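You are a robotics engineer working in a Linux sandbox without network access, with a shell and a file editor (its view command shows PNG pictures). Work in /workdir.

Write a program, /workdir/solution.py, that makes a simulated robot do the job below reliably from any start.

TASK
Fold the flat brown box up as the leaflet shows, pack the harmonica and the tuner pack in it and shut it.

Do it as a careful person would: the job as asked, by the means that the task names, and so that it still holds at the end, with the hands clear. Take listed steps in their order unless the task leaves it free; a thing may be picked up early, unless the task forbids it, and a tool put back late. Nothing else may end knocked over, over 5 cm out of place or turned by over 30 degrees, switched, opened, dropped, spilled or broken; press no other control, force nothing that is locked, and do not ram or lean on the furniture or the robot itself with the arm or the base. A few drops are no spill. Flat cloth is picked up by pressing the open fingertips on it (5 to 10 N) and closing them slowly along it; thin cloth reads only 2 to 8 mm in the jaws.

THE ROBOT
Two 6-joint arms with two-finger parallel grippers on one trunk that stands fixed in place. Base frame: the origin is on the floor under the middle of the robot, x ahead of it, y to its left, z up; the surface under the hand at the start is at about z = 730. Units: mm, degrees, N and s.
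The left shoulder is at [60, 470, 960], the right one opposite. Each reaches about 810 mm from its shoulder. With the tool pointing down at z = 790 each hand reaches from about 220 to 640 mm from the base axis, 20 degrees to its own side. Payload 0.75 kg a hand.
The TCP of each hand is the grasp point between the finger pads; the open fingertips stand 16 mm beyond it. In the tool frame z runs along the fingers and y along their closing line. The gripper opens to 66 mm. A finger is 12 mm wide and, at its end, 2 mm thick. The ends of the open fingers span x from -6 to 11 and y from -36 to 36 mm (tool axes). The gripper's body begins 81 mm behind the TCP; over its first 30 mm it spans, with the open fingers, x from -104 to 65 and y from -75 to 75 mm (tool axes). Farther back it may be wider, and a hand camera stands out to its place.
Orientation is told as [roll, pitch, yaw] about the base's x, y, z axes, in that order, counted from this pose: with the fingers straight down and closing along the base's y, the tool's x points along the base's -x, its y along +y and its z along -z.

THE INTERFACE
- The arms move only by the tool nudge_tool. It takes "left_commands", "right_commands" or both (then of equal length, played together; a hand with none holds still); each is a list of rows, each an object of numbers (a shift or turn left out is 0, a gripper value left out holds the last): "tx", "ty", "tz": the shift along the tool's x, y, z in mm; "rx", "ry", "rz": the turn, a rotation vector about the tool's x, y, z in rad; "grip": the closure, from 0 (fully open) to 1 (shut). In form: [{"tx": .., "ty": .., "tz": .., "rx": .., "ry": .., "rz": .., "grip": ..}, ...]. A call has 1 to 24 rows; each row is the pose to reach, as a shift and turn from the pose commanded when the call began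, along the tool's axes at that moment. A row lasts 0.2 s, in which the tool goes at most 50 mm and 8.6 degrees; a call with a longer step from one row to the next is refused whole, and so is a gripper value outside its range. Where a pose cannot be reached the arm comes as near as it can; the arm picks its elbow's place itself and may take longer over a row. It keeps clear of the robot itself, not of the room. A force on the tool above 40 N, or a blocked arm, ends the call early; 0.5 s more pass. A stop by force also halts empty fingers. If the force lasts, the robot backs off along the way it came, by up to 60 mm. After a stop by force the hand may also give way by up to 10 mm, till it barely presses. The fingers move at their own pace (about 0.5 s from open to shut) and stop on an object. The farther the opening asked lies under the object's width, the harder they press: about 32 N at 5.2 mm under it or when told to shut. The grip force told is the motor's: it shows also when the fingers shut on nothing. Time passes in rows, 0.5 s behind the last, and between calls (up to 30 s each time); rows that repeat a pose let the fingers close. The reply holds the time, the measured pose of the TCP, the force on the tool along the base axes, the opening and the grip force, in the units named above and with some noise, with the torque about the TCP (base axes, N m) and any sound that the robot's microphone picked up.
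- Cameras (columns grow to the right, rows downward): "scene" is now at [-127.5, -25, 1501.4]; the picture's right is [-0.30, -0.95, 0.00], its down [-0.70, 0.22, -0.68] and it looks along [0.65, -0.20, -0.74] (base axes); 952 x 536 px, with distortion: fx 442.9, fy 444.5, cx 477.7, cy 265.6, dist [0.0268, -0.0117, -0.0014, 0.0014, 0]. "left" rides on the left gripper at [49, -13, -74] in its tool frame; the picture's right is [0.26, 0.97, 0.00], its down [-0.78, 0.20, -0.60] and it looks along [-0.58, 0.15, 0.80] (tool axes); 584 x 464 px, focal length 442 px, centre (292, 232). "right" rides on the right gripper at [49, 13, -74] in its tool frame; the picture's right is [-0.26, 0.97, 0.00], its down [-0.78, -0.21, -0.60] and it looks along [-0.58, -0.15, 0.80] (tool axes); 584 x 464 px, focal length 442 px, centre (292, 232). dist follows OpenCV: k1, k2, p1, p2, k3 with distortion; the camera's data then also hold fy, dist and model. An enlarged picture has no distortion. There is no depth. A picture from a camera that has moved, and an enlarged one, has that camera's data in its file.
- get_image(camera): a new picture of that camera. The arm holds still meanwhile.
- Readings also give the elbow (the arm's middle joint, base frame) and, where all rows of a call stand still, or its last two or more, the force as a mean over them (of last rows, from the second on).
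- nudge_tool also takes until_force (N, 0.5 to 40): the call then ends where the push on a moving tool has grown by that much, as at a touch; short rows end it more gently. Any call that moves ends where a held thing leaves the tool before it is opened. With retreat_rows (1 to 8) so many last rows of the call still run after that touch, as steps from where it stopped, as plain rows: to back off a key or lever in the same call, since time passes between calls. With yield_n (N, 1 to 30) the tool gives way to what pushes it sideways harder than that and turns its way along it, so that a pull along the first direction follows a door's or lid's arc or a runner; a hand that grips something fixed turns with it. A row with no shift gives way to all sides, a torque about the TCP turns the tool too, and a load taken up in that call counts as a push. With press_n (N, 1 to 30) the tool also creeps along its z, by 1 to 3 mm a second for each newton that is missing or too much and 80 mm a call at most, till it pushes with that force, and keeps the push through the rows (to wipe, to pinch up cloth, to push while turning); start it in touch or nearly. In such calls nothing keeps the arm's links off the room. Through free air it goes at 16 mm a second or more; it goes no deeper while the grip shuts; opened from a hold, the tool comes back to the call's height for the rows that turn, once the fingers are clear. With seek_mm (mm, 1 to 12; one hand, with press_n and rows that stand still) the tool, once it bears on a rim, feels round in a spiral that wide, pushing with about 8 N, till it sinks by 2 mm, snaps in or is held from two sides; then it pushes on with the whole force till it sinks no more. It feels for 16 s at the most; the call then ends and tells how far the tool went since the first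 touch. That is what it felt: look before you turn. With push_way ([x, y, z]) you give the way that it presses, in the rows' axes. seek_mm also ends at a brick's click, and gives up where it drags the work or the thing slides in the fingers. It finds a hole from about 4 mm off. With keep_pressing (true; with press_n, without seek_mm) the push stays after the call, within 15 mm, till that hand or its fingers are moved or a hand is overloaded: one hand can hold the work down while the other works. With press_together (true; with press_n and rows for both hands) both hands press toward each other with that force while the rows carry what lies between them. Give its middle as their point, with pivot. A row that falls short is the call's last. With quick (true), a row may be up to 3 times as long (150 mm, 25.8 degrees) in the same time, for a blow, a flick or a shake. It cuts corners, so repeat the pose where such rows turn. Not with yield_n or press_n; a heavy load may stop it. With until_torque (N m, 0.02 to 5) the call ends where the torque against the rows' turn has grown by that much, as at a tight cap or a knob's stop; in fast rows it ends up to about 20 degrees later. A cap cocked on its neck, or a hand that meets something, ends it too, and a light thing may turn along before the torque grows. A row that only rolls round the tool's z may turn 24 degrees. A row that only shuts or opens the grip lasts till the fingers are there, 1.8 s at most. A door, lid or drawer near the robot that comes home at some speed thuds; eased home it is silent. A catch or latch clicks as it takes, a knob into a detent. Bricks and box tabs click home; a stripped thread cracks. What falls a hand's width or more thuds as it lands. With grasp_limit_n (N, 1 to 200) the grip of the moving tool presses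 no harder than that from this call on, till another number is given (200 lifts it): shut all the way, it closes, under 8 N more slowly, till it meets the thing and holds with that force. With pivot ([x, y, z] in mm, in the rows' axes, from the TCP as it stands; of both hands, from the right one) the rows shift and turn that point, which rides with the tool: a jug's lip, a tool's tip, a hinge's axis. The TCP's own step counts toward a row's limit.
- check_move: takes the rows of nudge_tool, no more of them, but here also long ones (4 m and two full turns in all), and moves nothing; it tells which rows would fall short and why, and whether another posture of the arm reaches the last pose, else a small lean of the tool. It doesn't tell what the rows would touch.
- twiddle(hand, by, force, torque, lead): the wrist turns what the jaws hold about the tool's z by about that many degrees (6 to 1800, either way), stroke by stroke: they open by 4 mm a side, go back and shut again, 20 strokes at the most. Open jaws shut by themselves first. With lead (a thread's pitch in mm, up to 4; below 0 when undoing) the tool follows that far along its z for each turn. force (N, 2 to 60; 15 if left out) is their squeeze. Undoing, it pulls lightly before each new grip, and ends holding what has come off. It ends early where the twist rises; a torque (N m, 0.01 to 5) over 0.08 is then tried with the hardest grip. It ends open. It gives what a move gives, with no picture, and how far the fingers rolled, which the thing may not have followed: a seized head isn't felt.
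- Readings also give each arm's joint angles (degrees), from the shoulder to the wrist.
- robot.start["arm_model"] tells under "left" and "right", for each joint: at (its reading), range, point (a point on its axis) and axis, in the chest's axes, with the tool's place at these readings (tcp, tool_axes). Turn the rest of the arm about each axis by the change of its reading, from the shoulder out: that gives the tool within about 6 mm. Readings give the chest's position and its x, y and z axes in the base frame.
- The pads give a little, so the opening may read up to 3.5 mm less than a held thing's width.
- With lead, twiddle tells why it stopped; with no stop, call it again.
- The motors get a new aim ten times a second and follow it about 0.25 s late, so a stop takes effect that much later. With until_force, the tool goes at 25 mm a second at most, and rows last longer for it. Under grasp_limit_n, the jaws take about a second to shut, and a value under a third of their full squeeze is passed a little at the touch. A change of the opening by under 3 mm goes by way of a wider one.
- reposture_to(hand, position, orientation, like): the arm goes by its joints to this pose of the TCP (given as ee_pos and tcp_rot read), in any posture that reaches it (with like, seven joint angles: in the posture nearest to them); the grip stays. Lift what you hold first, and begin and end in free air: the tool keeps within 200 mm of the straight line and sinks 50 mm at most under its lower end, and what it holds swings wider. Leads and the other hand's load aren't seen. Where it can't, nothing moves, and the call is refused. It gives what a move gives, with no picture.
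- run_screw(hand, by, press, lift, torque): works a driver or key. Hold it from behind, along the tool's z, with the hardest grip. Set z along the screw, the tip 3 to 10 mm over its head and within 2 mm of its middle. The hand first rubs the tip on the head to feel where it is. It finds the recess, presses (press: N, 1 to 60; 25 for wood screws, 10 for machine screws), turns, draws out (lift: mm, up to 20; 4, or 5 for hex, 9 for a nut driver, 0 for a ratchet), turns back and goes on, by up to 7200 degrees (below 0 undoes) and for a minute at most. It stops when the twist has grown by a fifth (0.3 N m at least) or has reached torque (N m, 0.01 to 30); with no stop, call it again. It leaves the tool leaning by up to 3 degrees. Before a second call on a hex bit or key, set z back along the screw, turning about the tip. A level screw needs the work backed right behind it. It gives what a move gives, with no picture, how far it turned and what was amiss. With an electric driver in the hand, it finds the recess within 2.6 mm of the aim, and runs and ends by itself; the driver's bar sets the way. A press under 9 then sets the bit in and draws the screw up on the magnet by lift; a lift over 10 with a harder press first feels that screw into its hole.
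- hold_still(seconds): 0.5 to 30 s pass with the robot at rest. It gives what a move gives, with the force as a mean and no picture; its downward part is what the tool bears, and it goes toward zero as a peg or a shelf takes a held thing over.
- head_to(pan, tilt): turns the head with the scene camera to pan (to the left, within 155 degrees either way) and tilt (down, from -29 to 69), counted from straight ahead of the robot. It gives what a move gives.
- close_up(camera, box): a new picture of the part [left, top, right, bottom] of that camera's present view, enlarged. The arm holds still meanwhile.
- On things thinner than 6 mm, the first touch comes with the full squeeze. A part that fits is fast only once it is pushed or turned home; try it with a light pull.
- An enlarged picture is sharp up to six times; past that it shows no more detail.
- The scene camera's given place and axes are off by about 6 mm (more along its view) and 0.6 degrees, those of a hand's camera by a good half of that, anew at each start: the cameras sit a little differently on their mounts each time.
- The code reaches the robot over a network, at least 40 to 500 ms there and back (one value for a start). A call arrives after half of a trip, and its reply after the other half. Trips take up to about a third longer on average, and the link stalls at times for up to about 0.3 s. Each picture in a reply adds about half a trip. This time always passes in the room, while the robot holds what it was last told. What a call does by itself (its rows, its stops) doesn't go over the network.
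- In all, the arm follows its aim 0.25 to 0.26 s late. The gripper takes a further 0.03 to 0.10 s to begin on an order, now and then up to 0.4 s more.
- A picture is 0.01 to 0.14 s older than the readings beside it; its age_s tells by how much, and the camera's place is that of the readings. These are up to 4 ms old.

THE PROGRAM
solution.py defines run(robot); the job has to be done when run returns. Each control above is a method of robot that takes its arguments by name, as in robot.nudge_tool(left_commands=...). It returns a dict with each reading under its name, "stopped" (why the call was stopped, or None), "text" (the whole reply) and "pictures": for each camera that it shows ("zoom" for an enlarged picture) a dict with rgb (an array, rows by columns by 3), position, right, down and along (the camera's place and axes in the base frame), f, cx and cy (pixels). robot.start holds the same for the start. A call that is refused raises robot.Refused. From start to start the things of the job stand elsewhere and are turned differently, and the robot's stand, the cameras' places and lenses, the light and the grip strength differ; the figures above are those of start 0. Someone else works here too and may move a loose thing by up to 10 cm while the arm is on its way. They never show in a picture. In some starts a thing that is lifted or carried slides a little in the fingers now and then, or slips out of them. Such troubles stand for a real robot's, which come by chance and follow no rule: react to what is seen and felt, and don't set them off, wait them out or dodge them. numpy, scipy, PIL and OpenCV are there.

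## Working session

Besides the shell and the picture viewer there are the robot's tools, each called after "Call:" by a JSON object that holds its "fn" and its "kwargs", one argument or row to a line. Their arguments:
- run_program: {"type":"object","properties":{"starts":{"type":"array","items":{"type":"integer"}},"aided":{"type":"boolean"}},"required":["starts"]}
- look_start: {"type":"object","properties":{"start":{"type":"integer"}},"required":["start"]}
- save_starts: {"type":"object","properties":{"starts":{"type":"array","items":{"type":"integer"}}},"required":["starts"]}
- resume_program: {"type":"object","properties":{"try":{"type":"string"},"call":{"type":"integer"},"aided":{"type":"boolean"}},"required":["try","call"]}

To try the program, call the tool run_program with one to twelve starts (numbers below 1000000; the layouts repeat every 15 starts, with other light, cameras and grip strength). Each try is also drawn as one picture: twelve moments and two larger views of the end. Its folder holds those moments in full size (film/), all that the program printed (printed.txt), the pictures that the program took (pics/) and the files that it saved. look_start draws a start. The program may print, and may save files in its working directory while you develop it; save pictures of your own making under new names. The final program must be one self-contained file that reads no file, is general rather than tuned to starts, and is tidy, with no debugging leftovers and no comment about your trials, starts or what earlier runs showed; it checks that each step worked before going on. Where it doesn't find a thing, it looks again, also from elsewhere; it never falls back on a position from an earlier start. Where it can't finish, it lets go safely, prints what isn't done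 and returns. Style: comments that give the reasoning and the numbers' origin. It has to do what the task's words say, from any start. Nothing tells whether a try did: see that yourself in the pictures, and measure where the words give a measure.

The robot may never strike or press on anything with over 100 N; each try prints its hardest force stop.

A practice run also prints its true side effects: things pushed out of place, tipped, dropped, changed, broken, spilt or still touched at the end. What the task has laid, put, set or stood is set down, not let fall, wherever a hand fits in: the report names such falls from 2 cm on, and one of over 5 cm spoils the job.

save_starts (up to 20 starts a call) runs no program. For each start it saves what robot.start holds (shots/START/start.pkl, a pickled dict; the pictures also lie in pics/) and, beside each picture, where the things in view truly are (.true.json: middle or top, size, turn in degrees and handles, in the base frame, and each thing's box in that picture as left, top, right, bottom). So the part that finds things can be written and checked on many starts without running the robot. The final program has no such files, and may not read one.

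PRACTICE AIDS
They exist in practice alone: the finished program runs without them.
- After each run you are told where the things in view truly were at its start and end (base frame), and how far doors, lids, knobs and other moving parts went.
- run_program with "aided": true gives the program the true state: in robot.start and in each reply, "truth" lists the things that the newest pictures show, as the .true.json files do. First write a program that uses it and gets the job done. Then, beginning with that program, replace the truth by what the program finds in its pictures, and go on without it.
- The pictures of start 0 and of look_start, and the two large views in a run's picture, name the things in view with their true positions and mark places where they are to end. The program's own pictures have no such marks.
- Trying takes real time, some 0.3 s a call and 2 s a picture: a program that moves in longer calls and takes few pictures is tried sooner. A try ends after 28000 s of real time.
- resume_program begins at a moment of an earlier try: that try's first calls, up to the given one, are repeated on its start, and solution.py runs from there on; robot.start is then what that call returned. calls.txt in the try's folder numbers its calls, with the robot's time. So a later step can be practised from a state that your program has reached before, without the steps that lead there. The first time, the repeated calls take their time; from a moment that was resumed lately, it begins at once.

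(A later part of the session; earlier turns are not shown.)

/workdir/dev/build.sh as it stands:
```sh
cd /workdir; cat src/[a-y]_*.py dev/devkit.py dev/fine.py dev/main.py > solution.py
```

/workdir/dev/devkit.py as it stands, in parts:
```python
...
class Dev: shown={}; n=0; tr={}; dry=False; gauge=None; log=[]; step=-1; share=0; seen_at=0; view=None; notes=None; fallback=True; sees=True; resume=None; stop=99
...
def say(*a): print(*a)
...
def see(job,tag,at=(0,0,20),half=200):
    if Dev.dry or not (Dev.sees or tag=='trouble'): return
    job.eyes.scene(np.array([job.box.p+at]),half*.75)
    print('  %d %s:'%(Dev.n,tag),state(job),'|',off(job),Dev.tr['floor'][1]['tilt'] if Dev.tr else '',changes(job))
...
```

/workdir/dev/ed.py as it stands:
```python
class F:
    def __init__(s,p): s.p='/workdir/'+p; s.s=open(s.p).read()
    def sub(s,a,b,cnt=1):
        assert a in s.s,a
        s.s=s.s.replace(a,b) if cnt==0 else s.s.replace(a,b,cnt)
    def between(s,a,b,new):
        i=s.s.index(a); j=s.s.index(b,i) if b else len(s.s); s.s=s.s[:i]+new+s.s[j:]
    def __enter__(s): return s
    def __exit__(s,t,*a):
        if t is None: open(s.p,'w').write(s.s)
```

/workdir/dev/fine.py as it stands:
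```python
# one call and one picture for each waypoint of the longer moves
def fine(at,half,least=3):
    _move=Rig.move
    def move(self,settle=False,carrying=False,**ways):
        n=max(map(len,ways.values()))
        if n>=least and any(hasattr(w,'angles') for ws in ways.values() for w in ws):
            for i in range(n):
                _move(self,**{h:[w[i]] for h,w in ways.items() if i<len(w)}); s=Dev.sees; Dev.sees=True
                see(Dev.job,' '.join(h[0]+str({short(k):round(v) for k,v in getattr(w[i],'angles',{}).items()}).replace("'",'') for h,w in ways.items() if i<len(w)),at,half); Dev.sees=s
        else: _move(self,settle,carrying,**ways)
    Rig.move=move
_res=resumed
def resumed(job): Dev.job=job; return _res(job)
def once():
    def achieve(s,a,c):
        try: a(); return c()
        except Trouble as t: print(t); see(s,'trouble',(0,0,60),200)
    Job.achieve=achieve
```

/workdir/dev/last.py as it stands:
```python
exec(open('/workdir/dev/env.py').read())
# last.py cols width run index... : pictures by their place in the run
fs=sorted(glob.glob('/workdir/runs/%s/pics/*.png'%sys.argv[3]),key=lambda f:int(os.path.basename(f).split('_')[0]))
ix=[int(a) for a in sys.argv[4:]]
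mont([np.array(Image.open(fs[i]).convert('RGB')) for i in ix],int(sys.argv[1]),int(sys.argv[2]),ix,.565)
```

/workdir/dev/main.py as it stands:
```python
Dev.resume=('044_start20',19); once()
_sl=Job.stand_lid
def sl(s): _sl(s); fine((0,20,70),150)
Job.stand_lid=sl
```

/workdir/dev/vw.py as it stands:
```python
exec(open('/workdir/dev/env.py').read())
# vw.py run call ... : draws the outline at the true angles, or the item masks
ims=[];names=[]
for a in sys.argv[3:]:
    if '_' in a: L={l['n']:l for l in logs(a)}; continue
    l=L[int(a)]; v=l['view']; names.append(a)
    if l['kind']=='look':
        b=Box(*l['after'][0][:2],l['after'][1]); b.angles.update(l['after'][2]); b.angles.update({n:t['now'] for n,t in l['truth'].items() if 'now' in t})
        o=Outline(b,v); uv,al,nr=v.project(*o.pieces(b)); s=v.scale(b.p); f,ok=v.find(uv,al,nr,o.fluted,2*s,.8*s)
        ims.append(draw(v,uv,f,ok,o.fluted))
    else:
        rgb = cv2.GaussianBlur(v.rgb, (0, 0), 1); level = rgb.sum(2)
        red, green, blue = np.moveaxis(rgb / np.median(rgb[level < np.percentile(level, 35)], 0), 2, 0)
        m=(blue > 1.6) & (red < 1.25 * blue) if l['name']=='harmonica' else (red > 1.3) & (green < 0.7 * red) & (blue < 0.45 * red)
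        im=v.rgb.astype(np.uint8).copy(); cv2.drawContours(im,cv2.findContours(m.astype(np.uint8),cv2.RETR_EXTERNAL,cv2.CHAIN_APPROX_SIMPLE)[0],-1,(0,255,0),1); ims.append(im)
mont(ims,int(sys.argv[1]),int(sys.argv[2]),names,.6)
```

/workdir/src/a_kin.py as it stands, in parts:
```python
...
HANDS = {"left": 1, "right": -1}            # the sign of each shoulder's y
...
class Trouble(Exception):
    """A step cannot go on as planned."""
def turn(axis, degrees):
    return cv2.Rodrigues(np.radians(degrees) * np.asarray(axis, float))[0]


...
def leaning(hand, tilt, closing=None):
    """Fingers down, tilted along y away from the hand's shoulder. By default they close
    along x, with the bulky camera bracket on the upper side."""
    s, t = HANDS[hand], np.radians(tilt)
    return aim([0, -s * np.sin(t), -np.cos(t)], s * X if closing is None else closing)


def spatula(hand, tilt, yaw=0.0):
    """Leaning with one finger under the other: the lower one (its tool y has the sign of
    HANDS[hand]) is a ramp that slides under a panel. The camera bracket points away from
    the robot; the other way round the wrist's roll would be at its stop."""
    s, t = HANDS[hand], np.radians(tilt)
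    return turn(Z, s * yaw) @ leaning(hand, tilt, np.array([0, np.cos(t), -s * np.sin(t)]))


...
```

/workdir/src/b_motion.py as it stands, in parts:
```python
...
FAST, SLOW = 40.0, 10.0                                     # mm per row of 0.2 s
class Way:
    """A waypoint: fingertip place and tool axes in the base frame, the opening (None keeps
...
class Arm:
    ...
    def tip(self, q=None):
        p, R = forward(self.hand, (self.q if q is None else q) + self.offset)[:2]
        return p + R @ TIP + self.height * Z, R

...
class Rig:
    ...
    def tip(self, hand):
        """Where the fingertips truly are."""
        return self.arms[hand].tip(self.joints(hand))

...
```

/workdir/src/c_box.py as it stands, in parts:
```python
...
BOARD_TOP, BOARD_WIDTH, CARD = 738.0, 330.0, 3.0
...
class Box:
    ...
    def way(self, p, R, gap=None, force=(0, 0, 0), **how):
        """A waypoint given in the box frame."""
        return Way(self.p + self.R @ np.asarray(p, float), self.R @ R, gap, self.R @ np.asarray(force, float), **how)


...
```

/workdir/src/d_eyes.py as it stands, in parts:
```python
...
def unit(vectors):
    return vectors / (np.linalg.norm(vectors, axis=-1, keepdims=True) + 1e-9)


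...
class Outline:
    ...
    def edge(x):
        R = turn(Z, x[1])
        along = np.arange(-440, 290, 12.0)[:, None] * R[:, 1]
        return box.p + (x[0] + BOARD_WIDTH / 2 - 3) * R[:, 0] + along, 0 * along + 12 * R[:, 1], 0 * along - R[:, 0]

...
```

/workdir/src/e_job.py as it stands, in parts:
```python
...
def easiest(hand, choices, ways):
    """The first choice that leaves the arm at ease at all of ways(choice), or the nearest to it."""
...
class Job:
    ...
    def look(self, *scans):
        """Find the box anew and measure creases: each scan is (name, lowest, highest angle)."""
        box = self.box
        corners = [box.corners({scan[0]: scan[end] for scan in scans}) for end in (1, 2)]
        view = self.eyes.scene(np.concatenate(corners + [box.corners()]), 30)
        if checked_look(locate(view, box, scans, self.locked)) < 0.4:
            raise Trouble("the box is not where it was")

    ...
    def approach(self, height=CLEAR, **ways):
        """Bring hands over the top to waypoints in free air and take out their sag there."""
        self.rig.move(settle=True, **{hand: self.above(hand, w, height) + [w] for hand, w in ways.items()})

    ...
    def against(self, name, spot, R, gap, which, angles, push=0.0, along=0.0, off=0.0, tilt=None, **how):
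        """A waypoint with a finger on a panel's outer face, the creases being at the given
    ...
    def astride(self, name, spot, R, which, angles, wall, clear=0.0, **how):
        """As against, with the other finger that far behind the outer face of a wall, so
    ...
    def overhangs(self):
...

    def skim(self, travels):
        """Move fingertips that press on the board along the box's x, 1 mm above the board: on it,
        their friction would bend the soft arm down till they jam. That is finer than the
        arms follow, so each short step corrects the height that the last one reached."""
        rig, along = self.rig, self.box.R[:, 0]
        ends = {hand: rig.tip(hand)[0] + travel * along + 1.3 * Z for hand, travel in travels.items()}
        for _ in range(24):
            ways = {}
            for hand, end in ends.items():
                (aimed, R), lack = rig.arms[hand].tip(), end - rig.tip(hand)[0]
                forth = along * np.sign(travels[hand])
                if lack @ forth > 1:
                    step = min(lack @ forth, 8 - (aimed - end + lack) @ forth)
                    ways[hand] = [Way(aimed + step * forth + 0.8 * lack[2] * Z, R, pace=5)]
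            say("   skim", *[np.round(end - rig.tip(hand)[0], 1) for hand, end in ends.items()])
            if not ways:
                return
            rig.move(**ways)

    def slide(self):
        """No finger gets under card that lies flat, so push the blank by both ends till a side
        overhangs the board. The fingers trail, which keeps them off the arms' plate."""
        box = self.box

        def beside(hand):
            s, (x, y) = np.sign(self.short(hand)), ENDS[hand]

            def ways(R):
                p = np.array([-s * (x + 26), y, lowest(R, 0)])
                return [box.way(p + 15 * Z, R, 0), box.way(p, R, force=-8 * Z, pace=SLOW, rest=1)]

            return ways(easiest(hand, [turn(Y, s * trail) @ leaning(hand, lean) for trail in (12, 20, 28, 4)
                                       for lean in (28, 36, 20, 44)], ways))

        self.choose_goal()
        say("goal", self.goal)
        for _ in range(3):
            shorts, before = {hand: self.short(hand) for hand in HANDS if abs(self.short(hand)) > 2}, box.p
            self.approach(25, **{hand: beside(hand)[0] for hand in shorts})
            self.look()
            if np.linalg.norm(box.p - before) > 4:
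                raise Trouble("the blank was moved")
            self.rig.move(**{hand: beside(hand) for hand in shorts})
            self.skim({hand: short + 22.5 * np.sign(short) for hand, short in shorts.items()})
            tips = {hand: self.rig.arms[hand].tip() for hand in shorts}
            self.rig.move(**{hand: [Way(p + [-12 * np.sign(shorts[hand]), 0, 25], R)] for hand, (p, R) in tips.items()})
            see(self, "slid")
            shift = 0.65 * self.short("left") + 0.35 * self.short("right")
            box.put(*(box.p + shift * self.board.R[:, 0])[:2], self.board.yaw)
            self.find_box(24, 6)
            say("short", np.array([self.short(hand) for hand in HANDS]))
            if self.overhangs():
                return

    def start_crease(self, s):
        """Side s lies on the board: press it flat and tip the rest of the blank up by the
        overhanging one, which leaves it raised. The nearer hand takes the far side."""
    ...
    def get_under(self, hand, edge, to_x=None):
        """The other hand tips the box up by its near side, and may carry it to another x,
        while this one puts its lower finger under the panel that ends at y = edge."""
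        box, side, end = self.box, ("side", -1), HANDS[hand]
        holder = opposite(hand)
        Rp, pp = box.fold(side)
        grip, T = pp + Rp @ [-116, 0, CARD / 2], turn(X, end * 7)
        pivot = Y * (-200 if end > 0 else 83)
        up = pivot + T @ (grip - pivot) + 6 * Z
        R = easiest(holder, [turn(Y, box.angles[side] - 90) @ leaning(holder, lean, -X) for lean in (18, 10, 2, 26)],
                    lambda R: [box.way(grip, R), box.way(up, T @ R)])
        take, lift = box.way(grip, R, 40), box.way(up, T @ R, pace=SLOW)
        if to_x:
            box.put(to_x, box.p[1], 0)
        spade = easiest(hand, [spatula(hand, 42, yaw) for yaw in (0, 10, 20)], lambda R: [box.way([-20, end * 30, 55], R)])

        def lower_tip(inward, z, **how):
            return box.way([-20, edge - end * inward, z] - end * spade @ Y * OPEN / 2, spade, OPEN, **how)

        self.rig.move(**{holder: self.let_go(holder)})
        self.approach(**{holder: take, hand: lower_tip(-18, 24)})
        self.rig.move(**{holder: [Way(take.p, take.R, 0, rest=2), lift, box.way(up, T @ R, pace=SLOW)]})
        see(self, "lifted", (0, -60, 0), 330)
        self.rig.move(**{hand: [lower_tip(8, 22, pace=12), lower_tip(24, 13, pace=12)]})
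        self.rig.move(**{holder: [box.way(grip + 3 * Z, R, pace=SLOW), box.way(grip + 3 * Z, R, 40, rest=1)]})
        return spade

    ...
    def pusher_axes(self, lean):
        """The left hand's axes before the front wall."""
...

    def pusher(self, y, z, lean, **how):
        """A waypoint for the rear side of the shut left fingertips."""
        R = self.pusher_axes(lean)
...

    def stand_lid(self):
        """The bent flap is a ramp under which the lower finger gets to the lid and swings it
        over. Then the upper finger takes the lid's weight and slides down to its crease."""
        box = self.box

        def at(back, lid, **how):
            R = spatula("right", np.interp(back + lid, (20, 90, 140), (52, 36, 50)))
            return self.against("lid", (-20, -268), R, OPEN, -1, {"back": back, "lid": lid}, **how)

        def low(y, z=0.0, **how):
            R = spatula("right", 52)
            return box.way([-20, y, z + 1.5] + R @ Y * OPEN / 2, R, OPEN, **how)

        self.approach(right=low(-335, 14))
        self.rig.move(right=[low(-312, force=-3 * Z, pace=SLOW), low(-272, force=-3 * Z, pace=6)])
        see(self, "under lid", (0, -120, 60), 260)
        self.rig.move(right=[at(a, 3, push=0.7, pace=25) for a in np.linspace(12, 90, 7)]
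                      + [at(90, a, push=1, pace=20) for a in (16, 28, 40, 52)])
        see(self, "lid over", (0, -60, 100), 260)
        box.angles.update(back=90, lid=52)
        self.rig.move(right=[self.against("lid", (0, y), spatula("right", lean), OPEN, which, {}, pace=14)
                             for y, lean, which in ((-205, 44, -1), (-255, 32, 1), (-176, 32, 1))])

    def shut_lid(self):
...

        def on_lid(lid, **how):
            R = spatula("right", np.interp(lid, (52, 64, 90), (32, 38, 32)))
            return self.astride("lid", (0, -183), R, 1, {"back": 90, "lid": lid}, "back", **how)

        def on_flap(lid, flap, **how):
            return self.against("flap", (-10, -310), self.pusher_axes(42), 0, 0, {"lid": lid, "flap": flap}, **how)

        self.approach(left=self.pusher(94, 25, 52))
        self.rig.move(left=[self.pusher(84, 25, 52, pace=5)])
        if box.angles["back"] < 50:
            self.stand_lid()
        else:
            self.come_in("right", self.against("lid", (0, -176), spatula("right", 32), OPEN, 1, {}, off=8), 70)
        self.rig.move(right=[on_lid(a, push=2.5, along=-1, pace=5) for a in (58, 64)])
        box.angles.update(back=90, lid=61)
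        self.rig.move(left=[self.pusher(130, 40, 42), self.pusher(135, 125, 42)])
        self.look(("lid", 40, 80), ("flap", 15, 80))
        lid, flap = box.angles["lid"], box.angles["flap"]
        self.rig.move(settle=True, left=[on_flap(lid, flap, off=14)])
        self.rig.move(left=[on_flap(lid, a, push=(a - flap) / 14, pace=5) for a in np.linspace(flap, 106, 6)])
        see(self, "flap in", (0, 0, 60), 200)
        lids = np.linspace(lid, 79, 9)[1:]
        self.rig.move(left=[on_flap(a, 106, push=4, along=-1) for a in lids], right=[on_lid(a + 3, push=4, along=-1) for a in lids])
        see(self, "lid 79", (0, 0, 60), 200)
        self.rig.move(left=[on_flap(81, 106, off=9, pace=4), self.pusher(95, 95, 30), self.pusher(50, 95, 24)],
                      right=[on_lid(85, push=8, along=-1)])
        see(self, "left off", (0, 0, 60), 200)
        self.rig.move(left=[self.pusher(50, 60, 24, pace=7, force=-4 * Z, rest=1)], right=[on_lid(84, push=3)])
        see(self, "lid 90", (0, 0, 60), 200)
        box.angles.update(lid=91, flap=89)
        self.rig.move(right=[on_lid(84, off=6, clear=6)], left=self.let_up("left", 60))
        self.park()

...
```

View /workdir/pics/m.png

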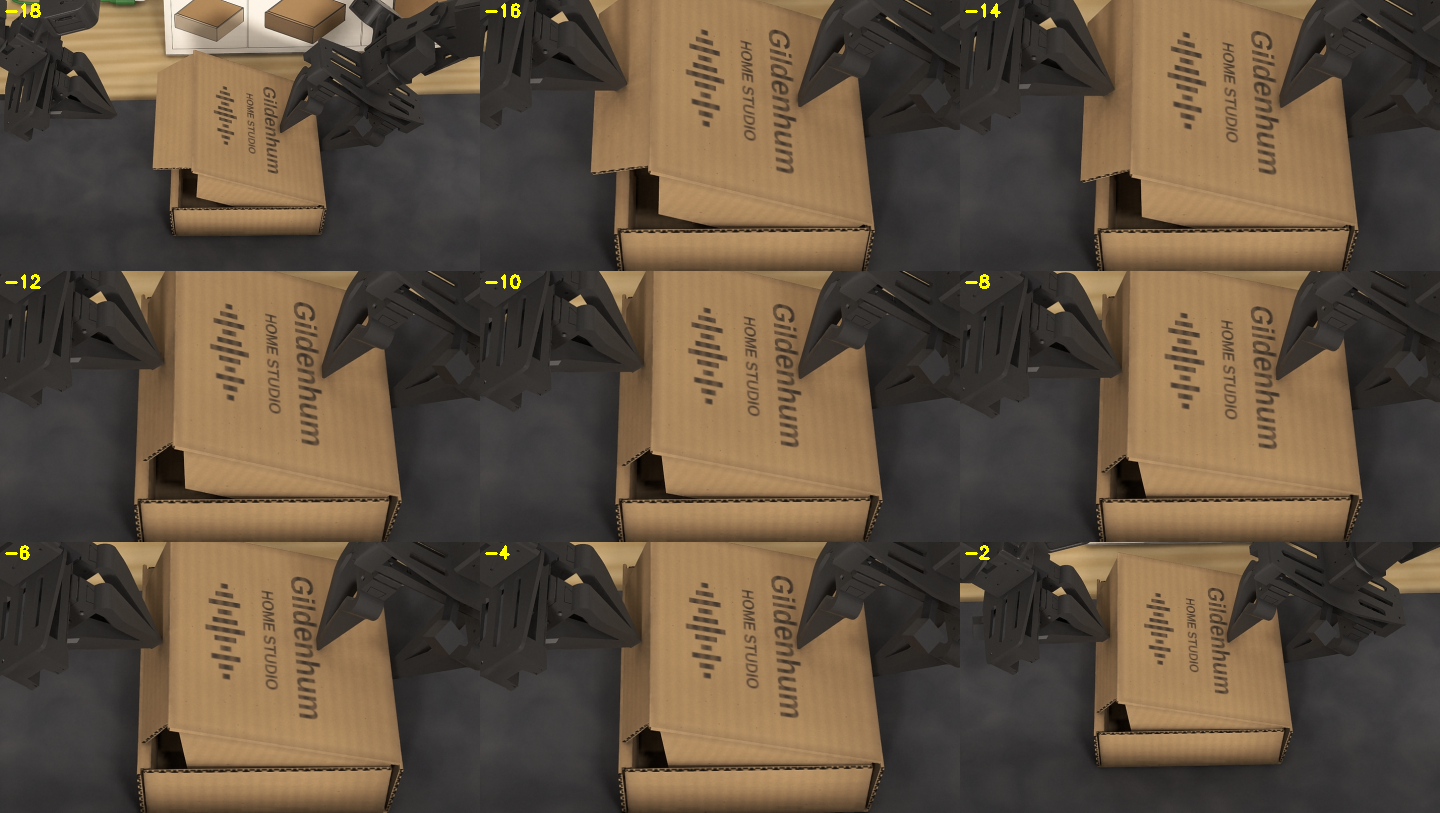

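```bash
cd /workdir; python3 - <<'E'
exec(open('/workdir/dev/ed.py').read())
with F('src/e_job.py') as f:
    f.between('    def skim(self, travels):','    def slide(self):','''    def skim(self, **travels):
        """Move fingertips that press on the board by so much in the box's axes, 1 mm above the
        board: on it, their friction would bend the soft arm down till they jam. That is finer
        than the arms follow, so each short step corrects the height that the last one reached."""
        rig = self.rig
        ends = {hand: rig.tip(hand)[0] + self.box.R @ travel + 1.3 * Z for hand, travel in travels.items()}
        for _ in range(24):
            ways = {}
            for hand, end in ends.items():
                (aimed, R), lack = rig.arms[hand].tip(), end - rig.tip(hand)[0]
                forth = self.box.R @ unit(travels[hand])
                if lack @ forth > 1:
                    step = min(lack @ forth, 8 - (aimed - end + lack) @ forth)
                    ways[hand] = [Way(aimed + step * forth + 0.8 * lack[2] * Z, R, pace=5)]
            say("   skim", *[np.round(end - rig.tip(hand)[0], 1) for hand, end in ends.items()])
            if not ways:
                return
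            rig.move(**ways)

''')
    f.sub('self.skim({hand: short + 22.5 * np.sign(short) for hand, short in shorts.items()})','self.skim(**{hand: X * (short + np.sign(short) * play[hand]) for hand, short in shorts.items()})')
    f.sub('''        say("goal", self.goal)
''','''        say("goal", self.goal)
        play = dict.fromkeys(HANDS, 23.5)       # the fingertips' way to the blank's edge
''')
    f.sub('''            if self.overhangs():
                return
''','''            if self.overhangs():
                return
            for hand, short in shorts.items():
                play[hand] += np.clip(self.short(hand) * np.sign(short), -5, 5)
''')
    f.sub('''        self.approach(right=low(-335, 14))
        self.rig.move(right=[low(-312, force=-3 * Z, pace=SLOW), low(-272, force=-3 * Z, pace=6)])
''','''        self.approach(right=low(-335, 14))
        self.rig.move(right=[low(-308, 6, pace=SLOW), low(-308, force=-8 * Z, pace=SLOW, rest=1)])
        self.skim(right=36 * Y)
''')
    f.between('        def on_lid(lid, **how):','        self.approach(left=self.pusher(94','''        def on_lid(lid, **how):
            R = spatula("right", np.interp(lid, (52, 64, 90), (32, 38, 32)))
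            return self.astride("lid", (0, -183), R, 1, {"back": 90, "lid": lid}, "back", **how)

        def on_flap(lid, flap, push=0.0, **how):
            back = 90 - 0.45 * push         # the back wall gives way by that much
            return self.against("flap", (-10, -318), self.pusher_axes(42), 0, 0,
                                {"back": back, "lid": lid + 90 - back, "flap": flap}, push, **how)

''')
    f.between('        self.rig.move(right=[on_lid(a, push=2.5, along=-1, pace=5) for a in (58, 64)])','        self.rig.move(left=[self.pusher(50, 60','''        self.rig.move(right=[on_lid(a, push=2.5, along=-1, pace=5) for a in (56, 61)])
        box.angles.update(back=90, lid=59)
        self.rig.move(left=[self.pusher(130, 40, 42), self.pusher(135, 125, 42)])
        self.look(("lid", 40, 80), ("flap", 15, 80))
        lid, flap = box.angles["back"] + box.angles["lid"] - 90, box.angles["flap"]
        self.rig.move(settle=True, left=[on_flap(lid, flap, off=14)])
        self.rig.move(left=[on_flap(lid, a, min(6.5, (a - flap) / 8), pace=5) for a in np.linspace(flap, 116, 6)])
        see(self, "flap in", (0, 0, 60), 200)
        lids = np.linspace(lid, 77, 8)[1:]
        self.rig.move(left=[on_flap(a, 116, 6.5, along=-1) for a in lids], right=[on_lid(a + 2, push=4, along=-1) for a in lids])
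        see(self, "lid 77", (0, 0, 60), 200)
        if self.rig.tip("left")[0][2] - self.rig.arms["left"].tip()[0][2] > 5:
            raise Trouble("the flap is caught on the front wall")
        self.rig.move(left=[on_flap(77.5, 100, 4), on_flap(78, 88, off=4, pace=5), self.pusher(95, 95, 30), self.pusher(50, 95, 24)],
                      right=[on_lid(81, push=6, along=-1), on_lid(85, push=8, along=-1)])
        see(self, "left off", (0, 0, 60), 200)
''')
E
sh dev/build.sh
```

```text
(no output)
```

Call:
{"fn": "resume_program", "kwargs": {
  "try": "044_start20",
  "call": 184,
  "aided": true
}}

```text
start 20: the program ran to its end; ended at 484 s after 61 calls; force stops 0; side effects: none; picture: runs/050_start20/film.png
truly, at the start (base frame, mm): flat brown box middle [336.0, -36.0, 739.0], turned -179.0 degrees; harmonica middle [275.0, 256.0, 748.0], turned 76.0 degrees; flat brown box inside top [336.0, -37.0, 741.0], turned -179.0 degrees; tuner pack middle [362.0, -480.0, 749.0], turned 94.0 degrees; flat brown box front wall middle [334.0, 73.0, 739.0], turned to -0.0 degrees (shut 90.0, open 0.0); flat brown box wall top middle [333.0, 102.0, 739.0], turned to -0.0 degrees (shut 90.0, open 0.0); flat brown box inner wall middle [332.0, 132.0, 739.0], turned to -0.0 degrees (shut 90.0, open 0.0); flat brown box left front ear middle [447.0, 74.0, 739.0], turned to -0.0 degrees (shut 90.0, open 0.0); flat brown box right front ear middle [221.0, 69.0, 739.0], turned to -0.0 degrees (shut 90.0, open 0.0); flat brown box left side middle [450.0, -33.0, 739.0], turned to -0.0 degrees (shut 90.0, open 0.0); flat brown box left lid wing middle [444.0, -248.0, 739.0], turned to 0.0 degrees (shut 90.0, open 0.0); flat brown box lid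 middle [341.0, -247.0, 739.0], turned to 0.0 degrees (shut 90.0, open 0.0); flat brown box lid flap middle [344.0, -345.0, 739.0], turned to 0.0 degrees (shut 90.0, open 0.0); flat brown box right side middle [223.0, -38.0, 739.0], turned to -0.0 degrees (shut 90.0, open 0.0); black work board middle [338.0, -113.0, 734.0], turned -89.0 degrees; flat brown box back wall middle [339.0, -144.0, 739.0], turned to -0.0 degrees (shut 90.0, open 0.0)
truly, at the end (base frame, mm): flat brown box middle [390.0, -27.0, 739.0], turned -180.0 degrees; harmonica middle [423.0, -23.0, 751.0], turned 91.0 degrees; flat brown box inside top [390.0, -29.0, 741.0], turned -180.0 degrees; tuner pack middle [367.0, -28.0, 752.0], turned -89.0 degrees; flat brown box wall top middle [390.0, 52.0, 793.0], turned to 83.6 degrees (shut 90.0, open 0.0); flat brown box front wall middle [390.0, 55.0, 766.0], turned to 89.5 degrees (shut 90.0, open 0.0); flat brown box inner wall middle [390.0, 48.0, 767.0], turned to 95.6 degrees (shut 90.0, open 0.0); flat brown box lid flap middle [390.0, 43.0, 766.0], turned to 86.0 degrees (shut 90.0, open 0.0); flat brown box back wall middle [391.0, -109.0, 766.0], turned to 87.7 degrees (shut 90.0, open 0.0); flat brown box right front ear middle [333.0, 51.0, 765.0], turned to 89.6 degrees (shut 90.0, open 0.0); flat brown box left back ear middle [448.0, -105.0, 765.0], turned to 89.5 degrees (shut 90.0, open 0.0); flat brown box lid middle [390.0, -34.0, 790.0], turned to 93.9 degrees (shut 90.0, open 0.0); flat brown box right back ear middle [334.0, -106.0, 765.0], turned to 89.5 degrees (shut 90.0, open 0.0); flat brown box left lid wing middle [470.0, -30.0, 770.0], turned to 97.8 degrees (shut 90.0, open 0.0); flat brown box left side middle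 [476.0, -26.0, 766.0], turned to 91.2 degrees (shut 90.0, open 0.0); black work board middle [339.0, -113.0, 734.0], turned -89.0 degrees
truly, parts that move: flat brown box front wall turns from 90 (shut) to 0 (open) degrees: -0 at the start, -0 to 89.5 on the way, 89.5 at the end; flat brown box wall top turns from 90 (shut) to 0 (open) degrees: -0 at the start, -0 to 83.8 on the way, 83.6 at the end; flat brown box inner wall turns from 90 (shut) to 0 (open) degrees: -0 at the start, -0 to 95.6 on the way, 95.6 at the end; flat brown box left front ear turns from 90 (shut) to 0 (open) degrees: -0 at the start, -0 to 89.6 on the way, 89.6 at the end; flat brown box right front ear turns from 90 (shut) to 0 (open) degrees: -0 at the start, -0 to 89.6 on the way, 89.6 at the end; flat brown box left side turns from 90 (shut) to 0 (open) degrees: -0 at the start, -0 to 91.3 on the way, 91.2 at the end; flat brown box left lid wing turns from 90 (shut) to 0 (open) degrees: 0 at the start, 0 to 98.5 on the way, 97.8 at the end; flat brown box lid turns from 90 (shut) to 0 (open) degrees: 0 at the start, 0 to 94.2 on the way, 93.9 at the end
```

```bash
cd /workdir; cut -c1-220 runs/050_start20/log.txt; cat > dev/main.py <<'E'
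Dev.resume=('044_start16',11); once(); Dev.stop=12
E
sh dev/build.sh
```

```text
== 19 shut the lid: call 186 t 412
   skim [-0.5 36.   1.3]
   skim [-2.6 27.6 -3.8]
   skim [-1.6 20.   0.9]
   skim [-1.  11.8  0.7]
   skim [-0.5  4.2 -0.8]
   skim [-2.9 -0.6 -0.6]
  196 under lid: L[-9 86 20] e[1 -1 -1] F[0 2 1] g0 R[-16 -252  29] e[4 0 2] F[0 0 0] g66 | [-1.1  0.4  0.3] 0 
  198 lid over: L[-9 86 20] e[2 -1 -1] F[-2 1 1] g0 R[-17 40 159] e[3 -4 -5] F[-3 -4 2] g66 | [-1.1  1.4  0.2] 0 lid 53, back 90
 202 look 0.60 moved [ 0.6 -0.6] err [-0.5 -0.2  0.3] lid=62 flap=52 | lid 60 
  205 l{back: 90, lid: 62, flap: 52}: L[-9 83 118] e[1 1 0] F[-4 2 1] g0 R[3 -62 64] e[3 -1 0] F[0 0 2] g54 | [-0.5 -0.2 -0.2] 0 
  207 l{back: 89, lid: 63, flap: 64}: L[-9 80 111] e[1 1 0] F[-3 5 1] g0 R[3 -62 63] e[3 -1 0] F[0 -1 3] g54 | [-0.5 -0.2 -0.2] 0 flap 62
  209 l{back: 89, lid: 63, flap: 77}: L[-9 75 104] e[1 2 -1] F[-3 6 3] g0 R[3 -62 63] e[3 -2 -1] F[1 -2 3] g54 | [-0.5 -0.2 -0.2] 0 flap 75
  211 l{back: 88, lid: 64, flap: 90}: L[-9 70 101] e[1 2 -1] F[-2 6 1] g0 R[3 -63 63] e[3 -2 -1] F[0 -2 5] g54 | [-0.5 -0.2 -0.2] 0 lid 63, flap 90
  213 l{back: 87, lid: 65, flap: 103}: L[-9 64 98] e[1 1 0] F[-2 8 1] g0 R[3 -63 63] e[3 -2 -1] F[-1 -5 7] g54 | [-0.5 -0.2  0.3] 0 flap 108
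  215 l{back: 87, lid: 65, flap: 116}: L[-11 55 98] e[0 -2 1] F[-4 8 1] g0 R[3 -63 63] e[3 -2 -1] F[0 -4 8] g54 | [-0.5 -0.2  0.3] 0 flap 127
  216 flap in: L[-11 55 98] e[0 -2 1] F[-4 8 1] g0 R[3 -63 63] e[3 -2 -1] F[0 -4 8] g54 | [-0.5 -0.2  0.3] 0 
  218 l{back: 87, lid: 67, flap: 116} r{back: 90, lid: 66}: L[-12 53 95] e[-2 -5 3] F[1 3 0] g0 R[4 -62 61] e[4 -2 3] F[0 -3 8] g57 | [-0.5 -0.2  0.3] 0 flap 135
  220 l{back: 87, lid: 69, flap: 116} r{back: 90, lid: 68}: L[-13 54 89] e[-3 -6 3] F[1 4 1] g0 R[3 -62 59] e[3 -2 2] F[-3 -6 9] g57 | [-0.5 -0.2  0.3] 0 lid 66, flap 138
  222 l{back: 87, lid: 71, flap: 116} r{back: 90, lid: 70}: L[-12 56 84] e[-2 -6 3] F[0 5 1] g0 R[4 -62 57] e[4 -2 2] F[-4 -7 10] g58 | [-0.5 -0.2  0.3] 0 lid 68
  224 l{back: 87, lid: 73, flap: 116} r{back: 90, lid: 72}: L[-12 57 77] e[-2 -5 2] F[-1 5 2] g0 R[4 -62 56] e[4 -3 2] F[-5 -9 10] g58 | [-0.5 -0.2  0.3] 0 lid 71, flap 134
  226 l{back: 87, lid: 76, flap: 116} r{back: 90, lid: 75}: L[-12 58 72] e[-2 -5 3] F[0 5 1] g0 R[4 -63 54] e[4 -4 2] F[-5 -7 10] g58 | [-1.5 -0.2  0.3] 0 lid 75, flap 132, back 88
  228 l{back: 87, lid: 78, flap: 116} r{back: 90, lid: 77}: L[-12 59 67] e[-2 -5 3] F[0 6 -1] g0 R[4 -63 53] e[4 -4 2] F[-6 -8 11] g58 | [-1.5 -0.2  0.3] 0 lid 77, flap 130
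  230 l{back: 87, lid: 80, flap: 116} r{back: 90, lid: 79}: L[-11 60 61] e[-1 -4 2] F[0 7 0] g0 R[5 -63 51] e[5 -4 2] F[-7 -9 12] g58 | [-1.5 -0.2  0.3] 0 lid 80, flap 128
  231 lid 77: L[-11 60 61] e[-1 -4 2] F[0 7 0] g0 R[5 -63 51] e[5 -4 2] F[-7 -9 12] g58 | [-1.5 -0.2  0.3] 0 
  233 l{back: 88, lid: 79, flap: 100} r{back: 90, lid: 81}: L[-11 68 59] e[-1 -4 2] F[4 0 -4] g0 R[5 -62 47] e[5 -4 0] F[-1 -3 8] g59 | [-1.5 -0.2  0.3] 0 lid 85, flap 118
  235 l{back: 90, lid: 78, flap: 88} r{back: 90, lid: 85}: L[-8 81 63] e[2 -2 4] F[2 -4 -3] g0 R[1 -62 39] e[1 -4 -6] F[-1 -2 7] g59 | [-1.5 -0.2  0.1] 0 lid 94, flap 87
  237 l{}: L[-10 99 95] e[0 0 3] F[0 -1 -3] g0 R[2 -62 39] e[2 -4 -5] F[-1 -2 7] g59 | [-1.5 -0.2  0.1] 0 
  239 l{}: L[-10 59 93] e[0 4 0] F[-4 3 1] g0 R[2 -62 39] e[2 -4 -5] F[-1 -2 7] g59 | [-1.5 -0.2  0.1] 0 
  240 left off: L[-10 59 93] e[0 4 0] F[-4 3 1] g0 R[2 -62 39] e[2 -4 -5] F[-1 -2 7] g59 | [-1.5 -0.2  0.1] 0 
  242 lid 90: L[-9 59 54] e[1 4 -4] F[1 -1 1] g0 R[2 -61 39] e[2 -3 -6] F[3 1 0] g58 | [-1.5 -0.2  0.1] 0 
 245 look 0.73 moved [1.6 0.2] err [0.1 0.  0.3] back=88 lid=92 |  | WRONG bear- 80/90
The box is folded, packed and shut.
```

Call:
{"fn": "resume_program", "kwargs": {
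  "try": "044_start16",
  "call": 111,
  "aided": true
}}

```text
start 16: the program ran to its end; ended at 239 s after 17 calls; force stops 0; side effects: gear box is still touched; picture: runs/051_start16/film.png
truly, at the start (base frame, mm): flat brown box middle [475.0, -1.0, 739.0], turned 179.0 degrees; harmonica middle [468.0, 290.0, 748.0], turned -136.0 degrees; flat brown box inside top [475.0, -3.0, 741.0], turned 179.0 degrees; tuner pack middle [394.0, -478.0, 749.0], turned 5.0 degrees; flat brown box right front ear middle [364.0, 108.0, 739.0], turned to -0.0 degrees (shut 90.0, open 0.0); flat brown box right side middle [362.0, 1.0, 739.0], turned to -0.0 degrees (shut 90.0, open 0.0); flat brown box front wall middle [477.0, 107.0, 739.0], turned to -0.0 degrees (shut 90.0, open 0.0); flat brown box wall top middle [477.0, 137.0, 739.0], turned to -0.0 degrees (shut 90.0, open 0.0); flat brown box inner wall middle [478.0, 167.0, 739.0], turned to -0.0 degrees (shut 90.0, open 0.0); flat brown box right back ear middle [360.0, -107.0, 739.0], turned to 0.0 degrees (shut 90.0, open 0.0); flat brown box right lid wing middle [369.0, -214.0, 739.0], turned to 0.0 degrees (shut 90.0, open 0.0); flat brown box back wall middle [473.0, -109.0, 739.0], turned to -0.0 degrees (shut 90.0, open 0.0); flat brown box lid middle [472.0, -212.0, 739.0], turned to 0.0 degrees (shut 90.0, open 0.0); black work board middle [474.0, -79.0, 734.0], turned -91.0 degrees; flat brown box left front ear middle [590.0, 105.0, 739.0], turned to -0.0 degrees (shut 90.0, open 0.0); flat brown box lid flap middle [470.0, -311.0, 739.0], turned to 0.0 degrees (shut 90.0, open 0.0)
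truly, at the end (base frame, mm): flat brown box middle [399.0, 7.0, 739.0], turned -179.0 degrees; harmonica middle [468.0, 291.0, 748.0], turned -136.0 degrees; flat brown box inside top [400.0, 6.0, 741.0], turned -179.0 degrees; tuner pack middle [394.0, -478.0, 749.0], turned 5.0 degrees; flat brown box inner wall middle [398.0, 82.0, 767.0], turned to 97.5 degrees (shut 90.0, open 0.0); flat brown box front wall middle [398.0, 89.0, 766.0], turned to 89.5 degrees (shut 90.0, open 0.0); flat brown box wall top middle [398.0, 86.0, 793.0], turned to 81.7 degrees (shut 90.0, open 0.0); flat brown box left front ear middle [455.0, 87.0, 765.0], turned to 89.6 degrees (shut 90.0, open 0.0); flat brown box right front ear middle [341.0, 85.0, 765.0], turned to 89.6 degrees (shut 90.0, open 0.0); flat brown box left side middle [485.0, 9.0, 766.0], turned to 91.4 degrees (shut 90.0, open 0.0); flat brown box right side middle [314.0, 6.0, 766.0], turned to 91.4 degrees (shut 90.0, open 0.0); flat brown box left back ear middle [458.0, -71.0, 765.0], turned to 87.7 degrees (shut 90.0, open 0.0); flat brown box right back ear middle [344.0, -73.0, 765.0], turned to 87.3 degrees (shut 90.0, open 0.0); flat brown box back wall middle [402.0, -101.0, 739.0], turned to 0.1 degrees (shut 90.0, open 0.0); black work board middle [474.0, -78.0, 734.0], turned -91.0 degrees; flat brown box lid middle [404.0, -204.0, 739.0], turned to -0.1 degrees (shut 90.0, open 0.0)
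truly, parts that move: flat brown box right front ear turns from 90 (shut) to 0 (open) degrees: -0 at the start, -26 to 158.9 on the way, 89.6 at the end; flat brown box right side turns from 90 (shut) to 0 (open) degrees: -0 at the start, -0 to 145.6 on the way, 91.4 at the end; flat brown box front wall turns from 90 (shut) to 0 (open) degrees: -0 at the start, -0 to 90.7 on the way, 89.5 at the end; flat brown box wall top turns from 90 (shut) to 0 (open) degrees: -0 at the start, -0 to 97.3 on the way, 81.7 at the end; flat brown box inner wall turns from 90 (shut) to 0 (open) degrees: -0 at the start, -0 to 101.4 on the way, 97.5 at the end; flat brown box right back ear turns from 90 (shut) to 0 (open) degrees: 0 at the start, -25.9 to 160.7 on the way, 87.3 at the end; flat brown box right lid wing turns from 90 (shut) to 0 (open) degrees: 0 at the start, 0 to 0.1 on the way, 0.1 at the end; flat brown box back wall turns from 90 (shut) to 0 (open) degrees: -0 at the start, -4.4 to 13.9 on the way, 0.1 at the end
```

```bash
cd /workdir; cut -c1-220 runs/051_start16/log.txt; python3 dev/last.py 2 700 051_start16 -4 -3 -2 -1
```

```text
== 11 raise the back wall: call 113 t 209
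  117 lifted: L[-85  5 46] e[1 0 -1] F[3 -4 -3] g2 R[-20 -321  45] e[0 4 -1] F[0 0 1] g65 | [-0.9 -5.  -0.7] 3 back -4, lid -2
 121 look 0.62 moved [2.  6.5] err [ 1.  -0.4 -0.1] back=0 |  
  123 lid creased: L[0 10 5] e[1 3 0] F[-2 3 31] g66 R[-20 29 223] e[0 0 -4] F[-4 -4 0] g65 | [ 1.  -0.4 -0. ] 0 back 0
 128 look 0.63 moved [ 0.2 -0.3] err [ 1.1  0.4 -0.3] back=0 |  
Not done: raise the back wall.
```

View /workdir/pics/m.png

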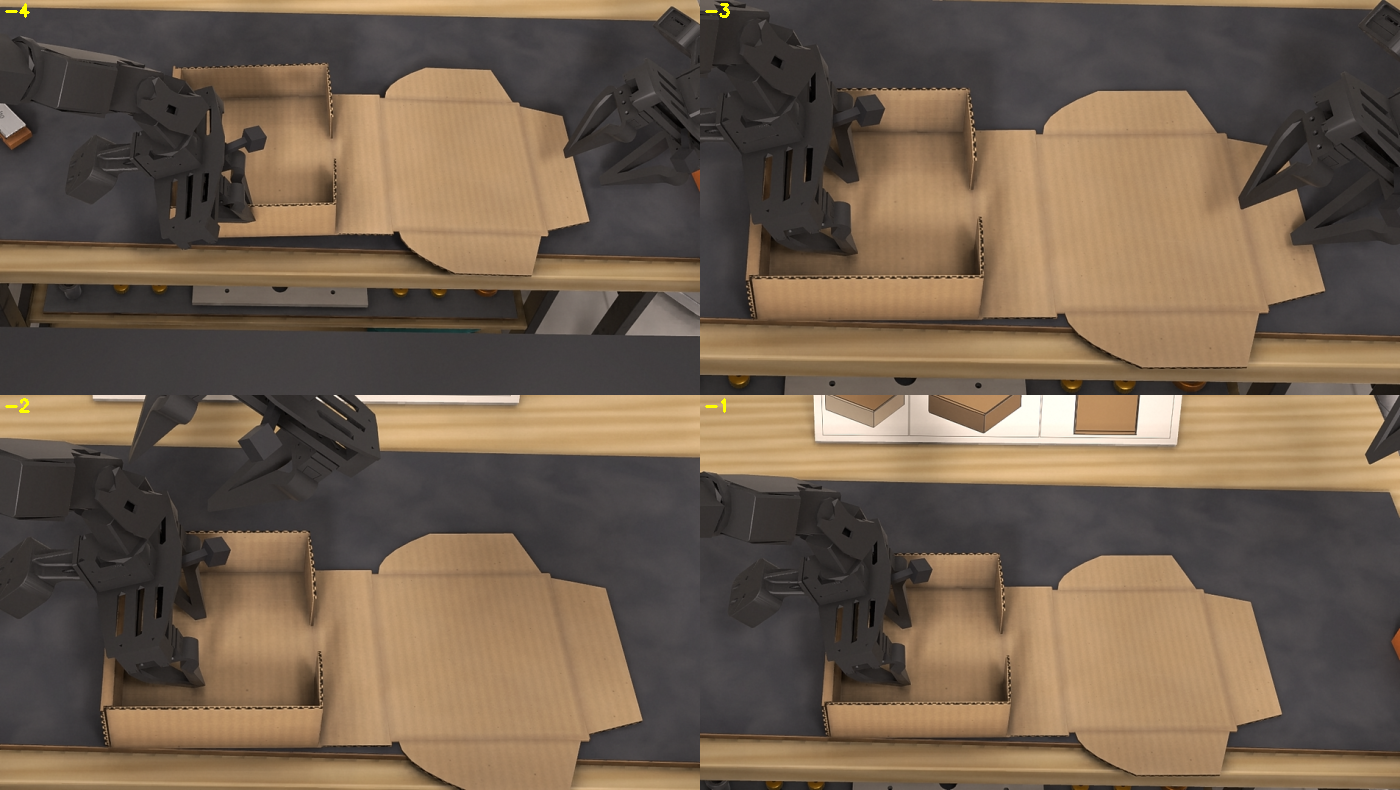

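```bash
cd /workdir; python3 - <<'E'
exec(open('/workdir/dev/ed.py').read())
with F('src/e_job.py') as f:
    f.between('        grip, T = pp + Rp @ [-116, 0, CARD / 2]','        take, lift =','''        # The grip is near the centre of gravity; the box tips on its lid or on its front edge.
        y, pivot, T = (0, -200 * Y, turn(X, 7)) if end > 0 else (-45, 83 * Y, turn(X, -11))
        grip = pp + Rp @ [-116, y, CARD / 2]
        up = pivot + T @ (grip - pivot) + 5 * Z
        R = easiest(holder, [turn(Y, box.angles[side] - 90) @ leaning(holder, lean, -X) for lean in (18, 10, 2, 26, 34)],
                    lambda R: [box.way(grip, R), box.way(up, T @ R)])
''')
    f.sub('lower_tip(-18, 24)','lower_tip(-18, 16)')
    f.sub('lower_tip(8, 22, pace=12)','lower_tip(8, 15, pace=12)')
    f.sub('min(6.5, (a - flap) / 8), pace=5) for a in np.linspace(flap, 116, 6)','min(6, (a - flap) / 8), pace=5) for a in np.linspace(flap, 110, 6)')
    f.sub('on_flap(a, 116, 6.5, along=-1)','on_flap(a, 110, 6, along=-1)')
E
python3 dev/vw.py 2 750 044_start16 53 171 044_start20 51 58 044_start17 72 044_start19 52
```

```text
(no output)
```

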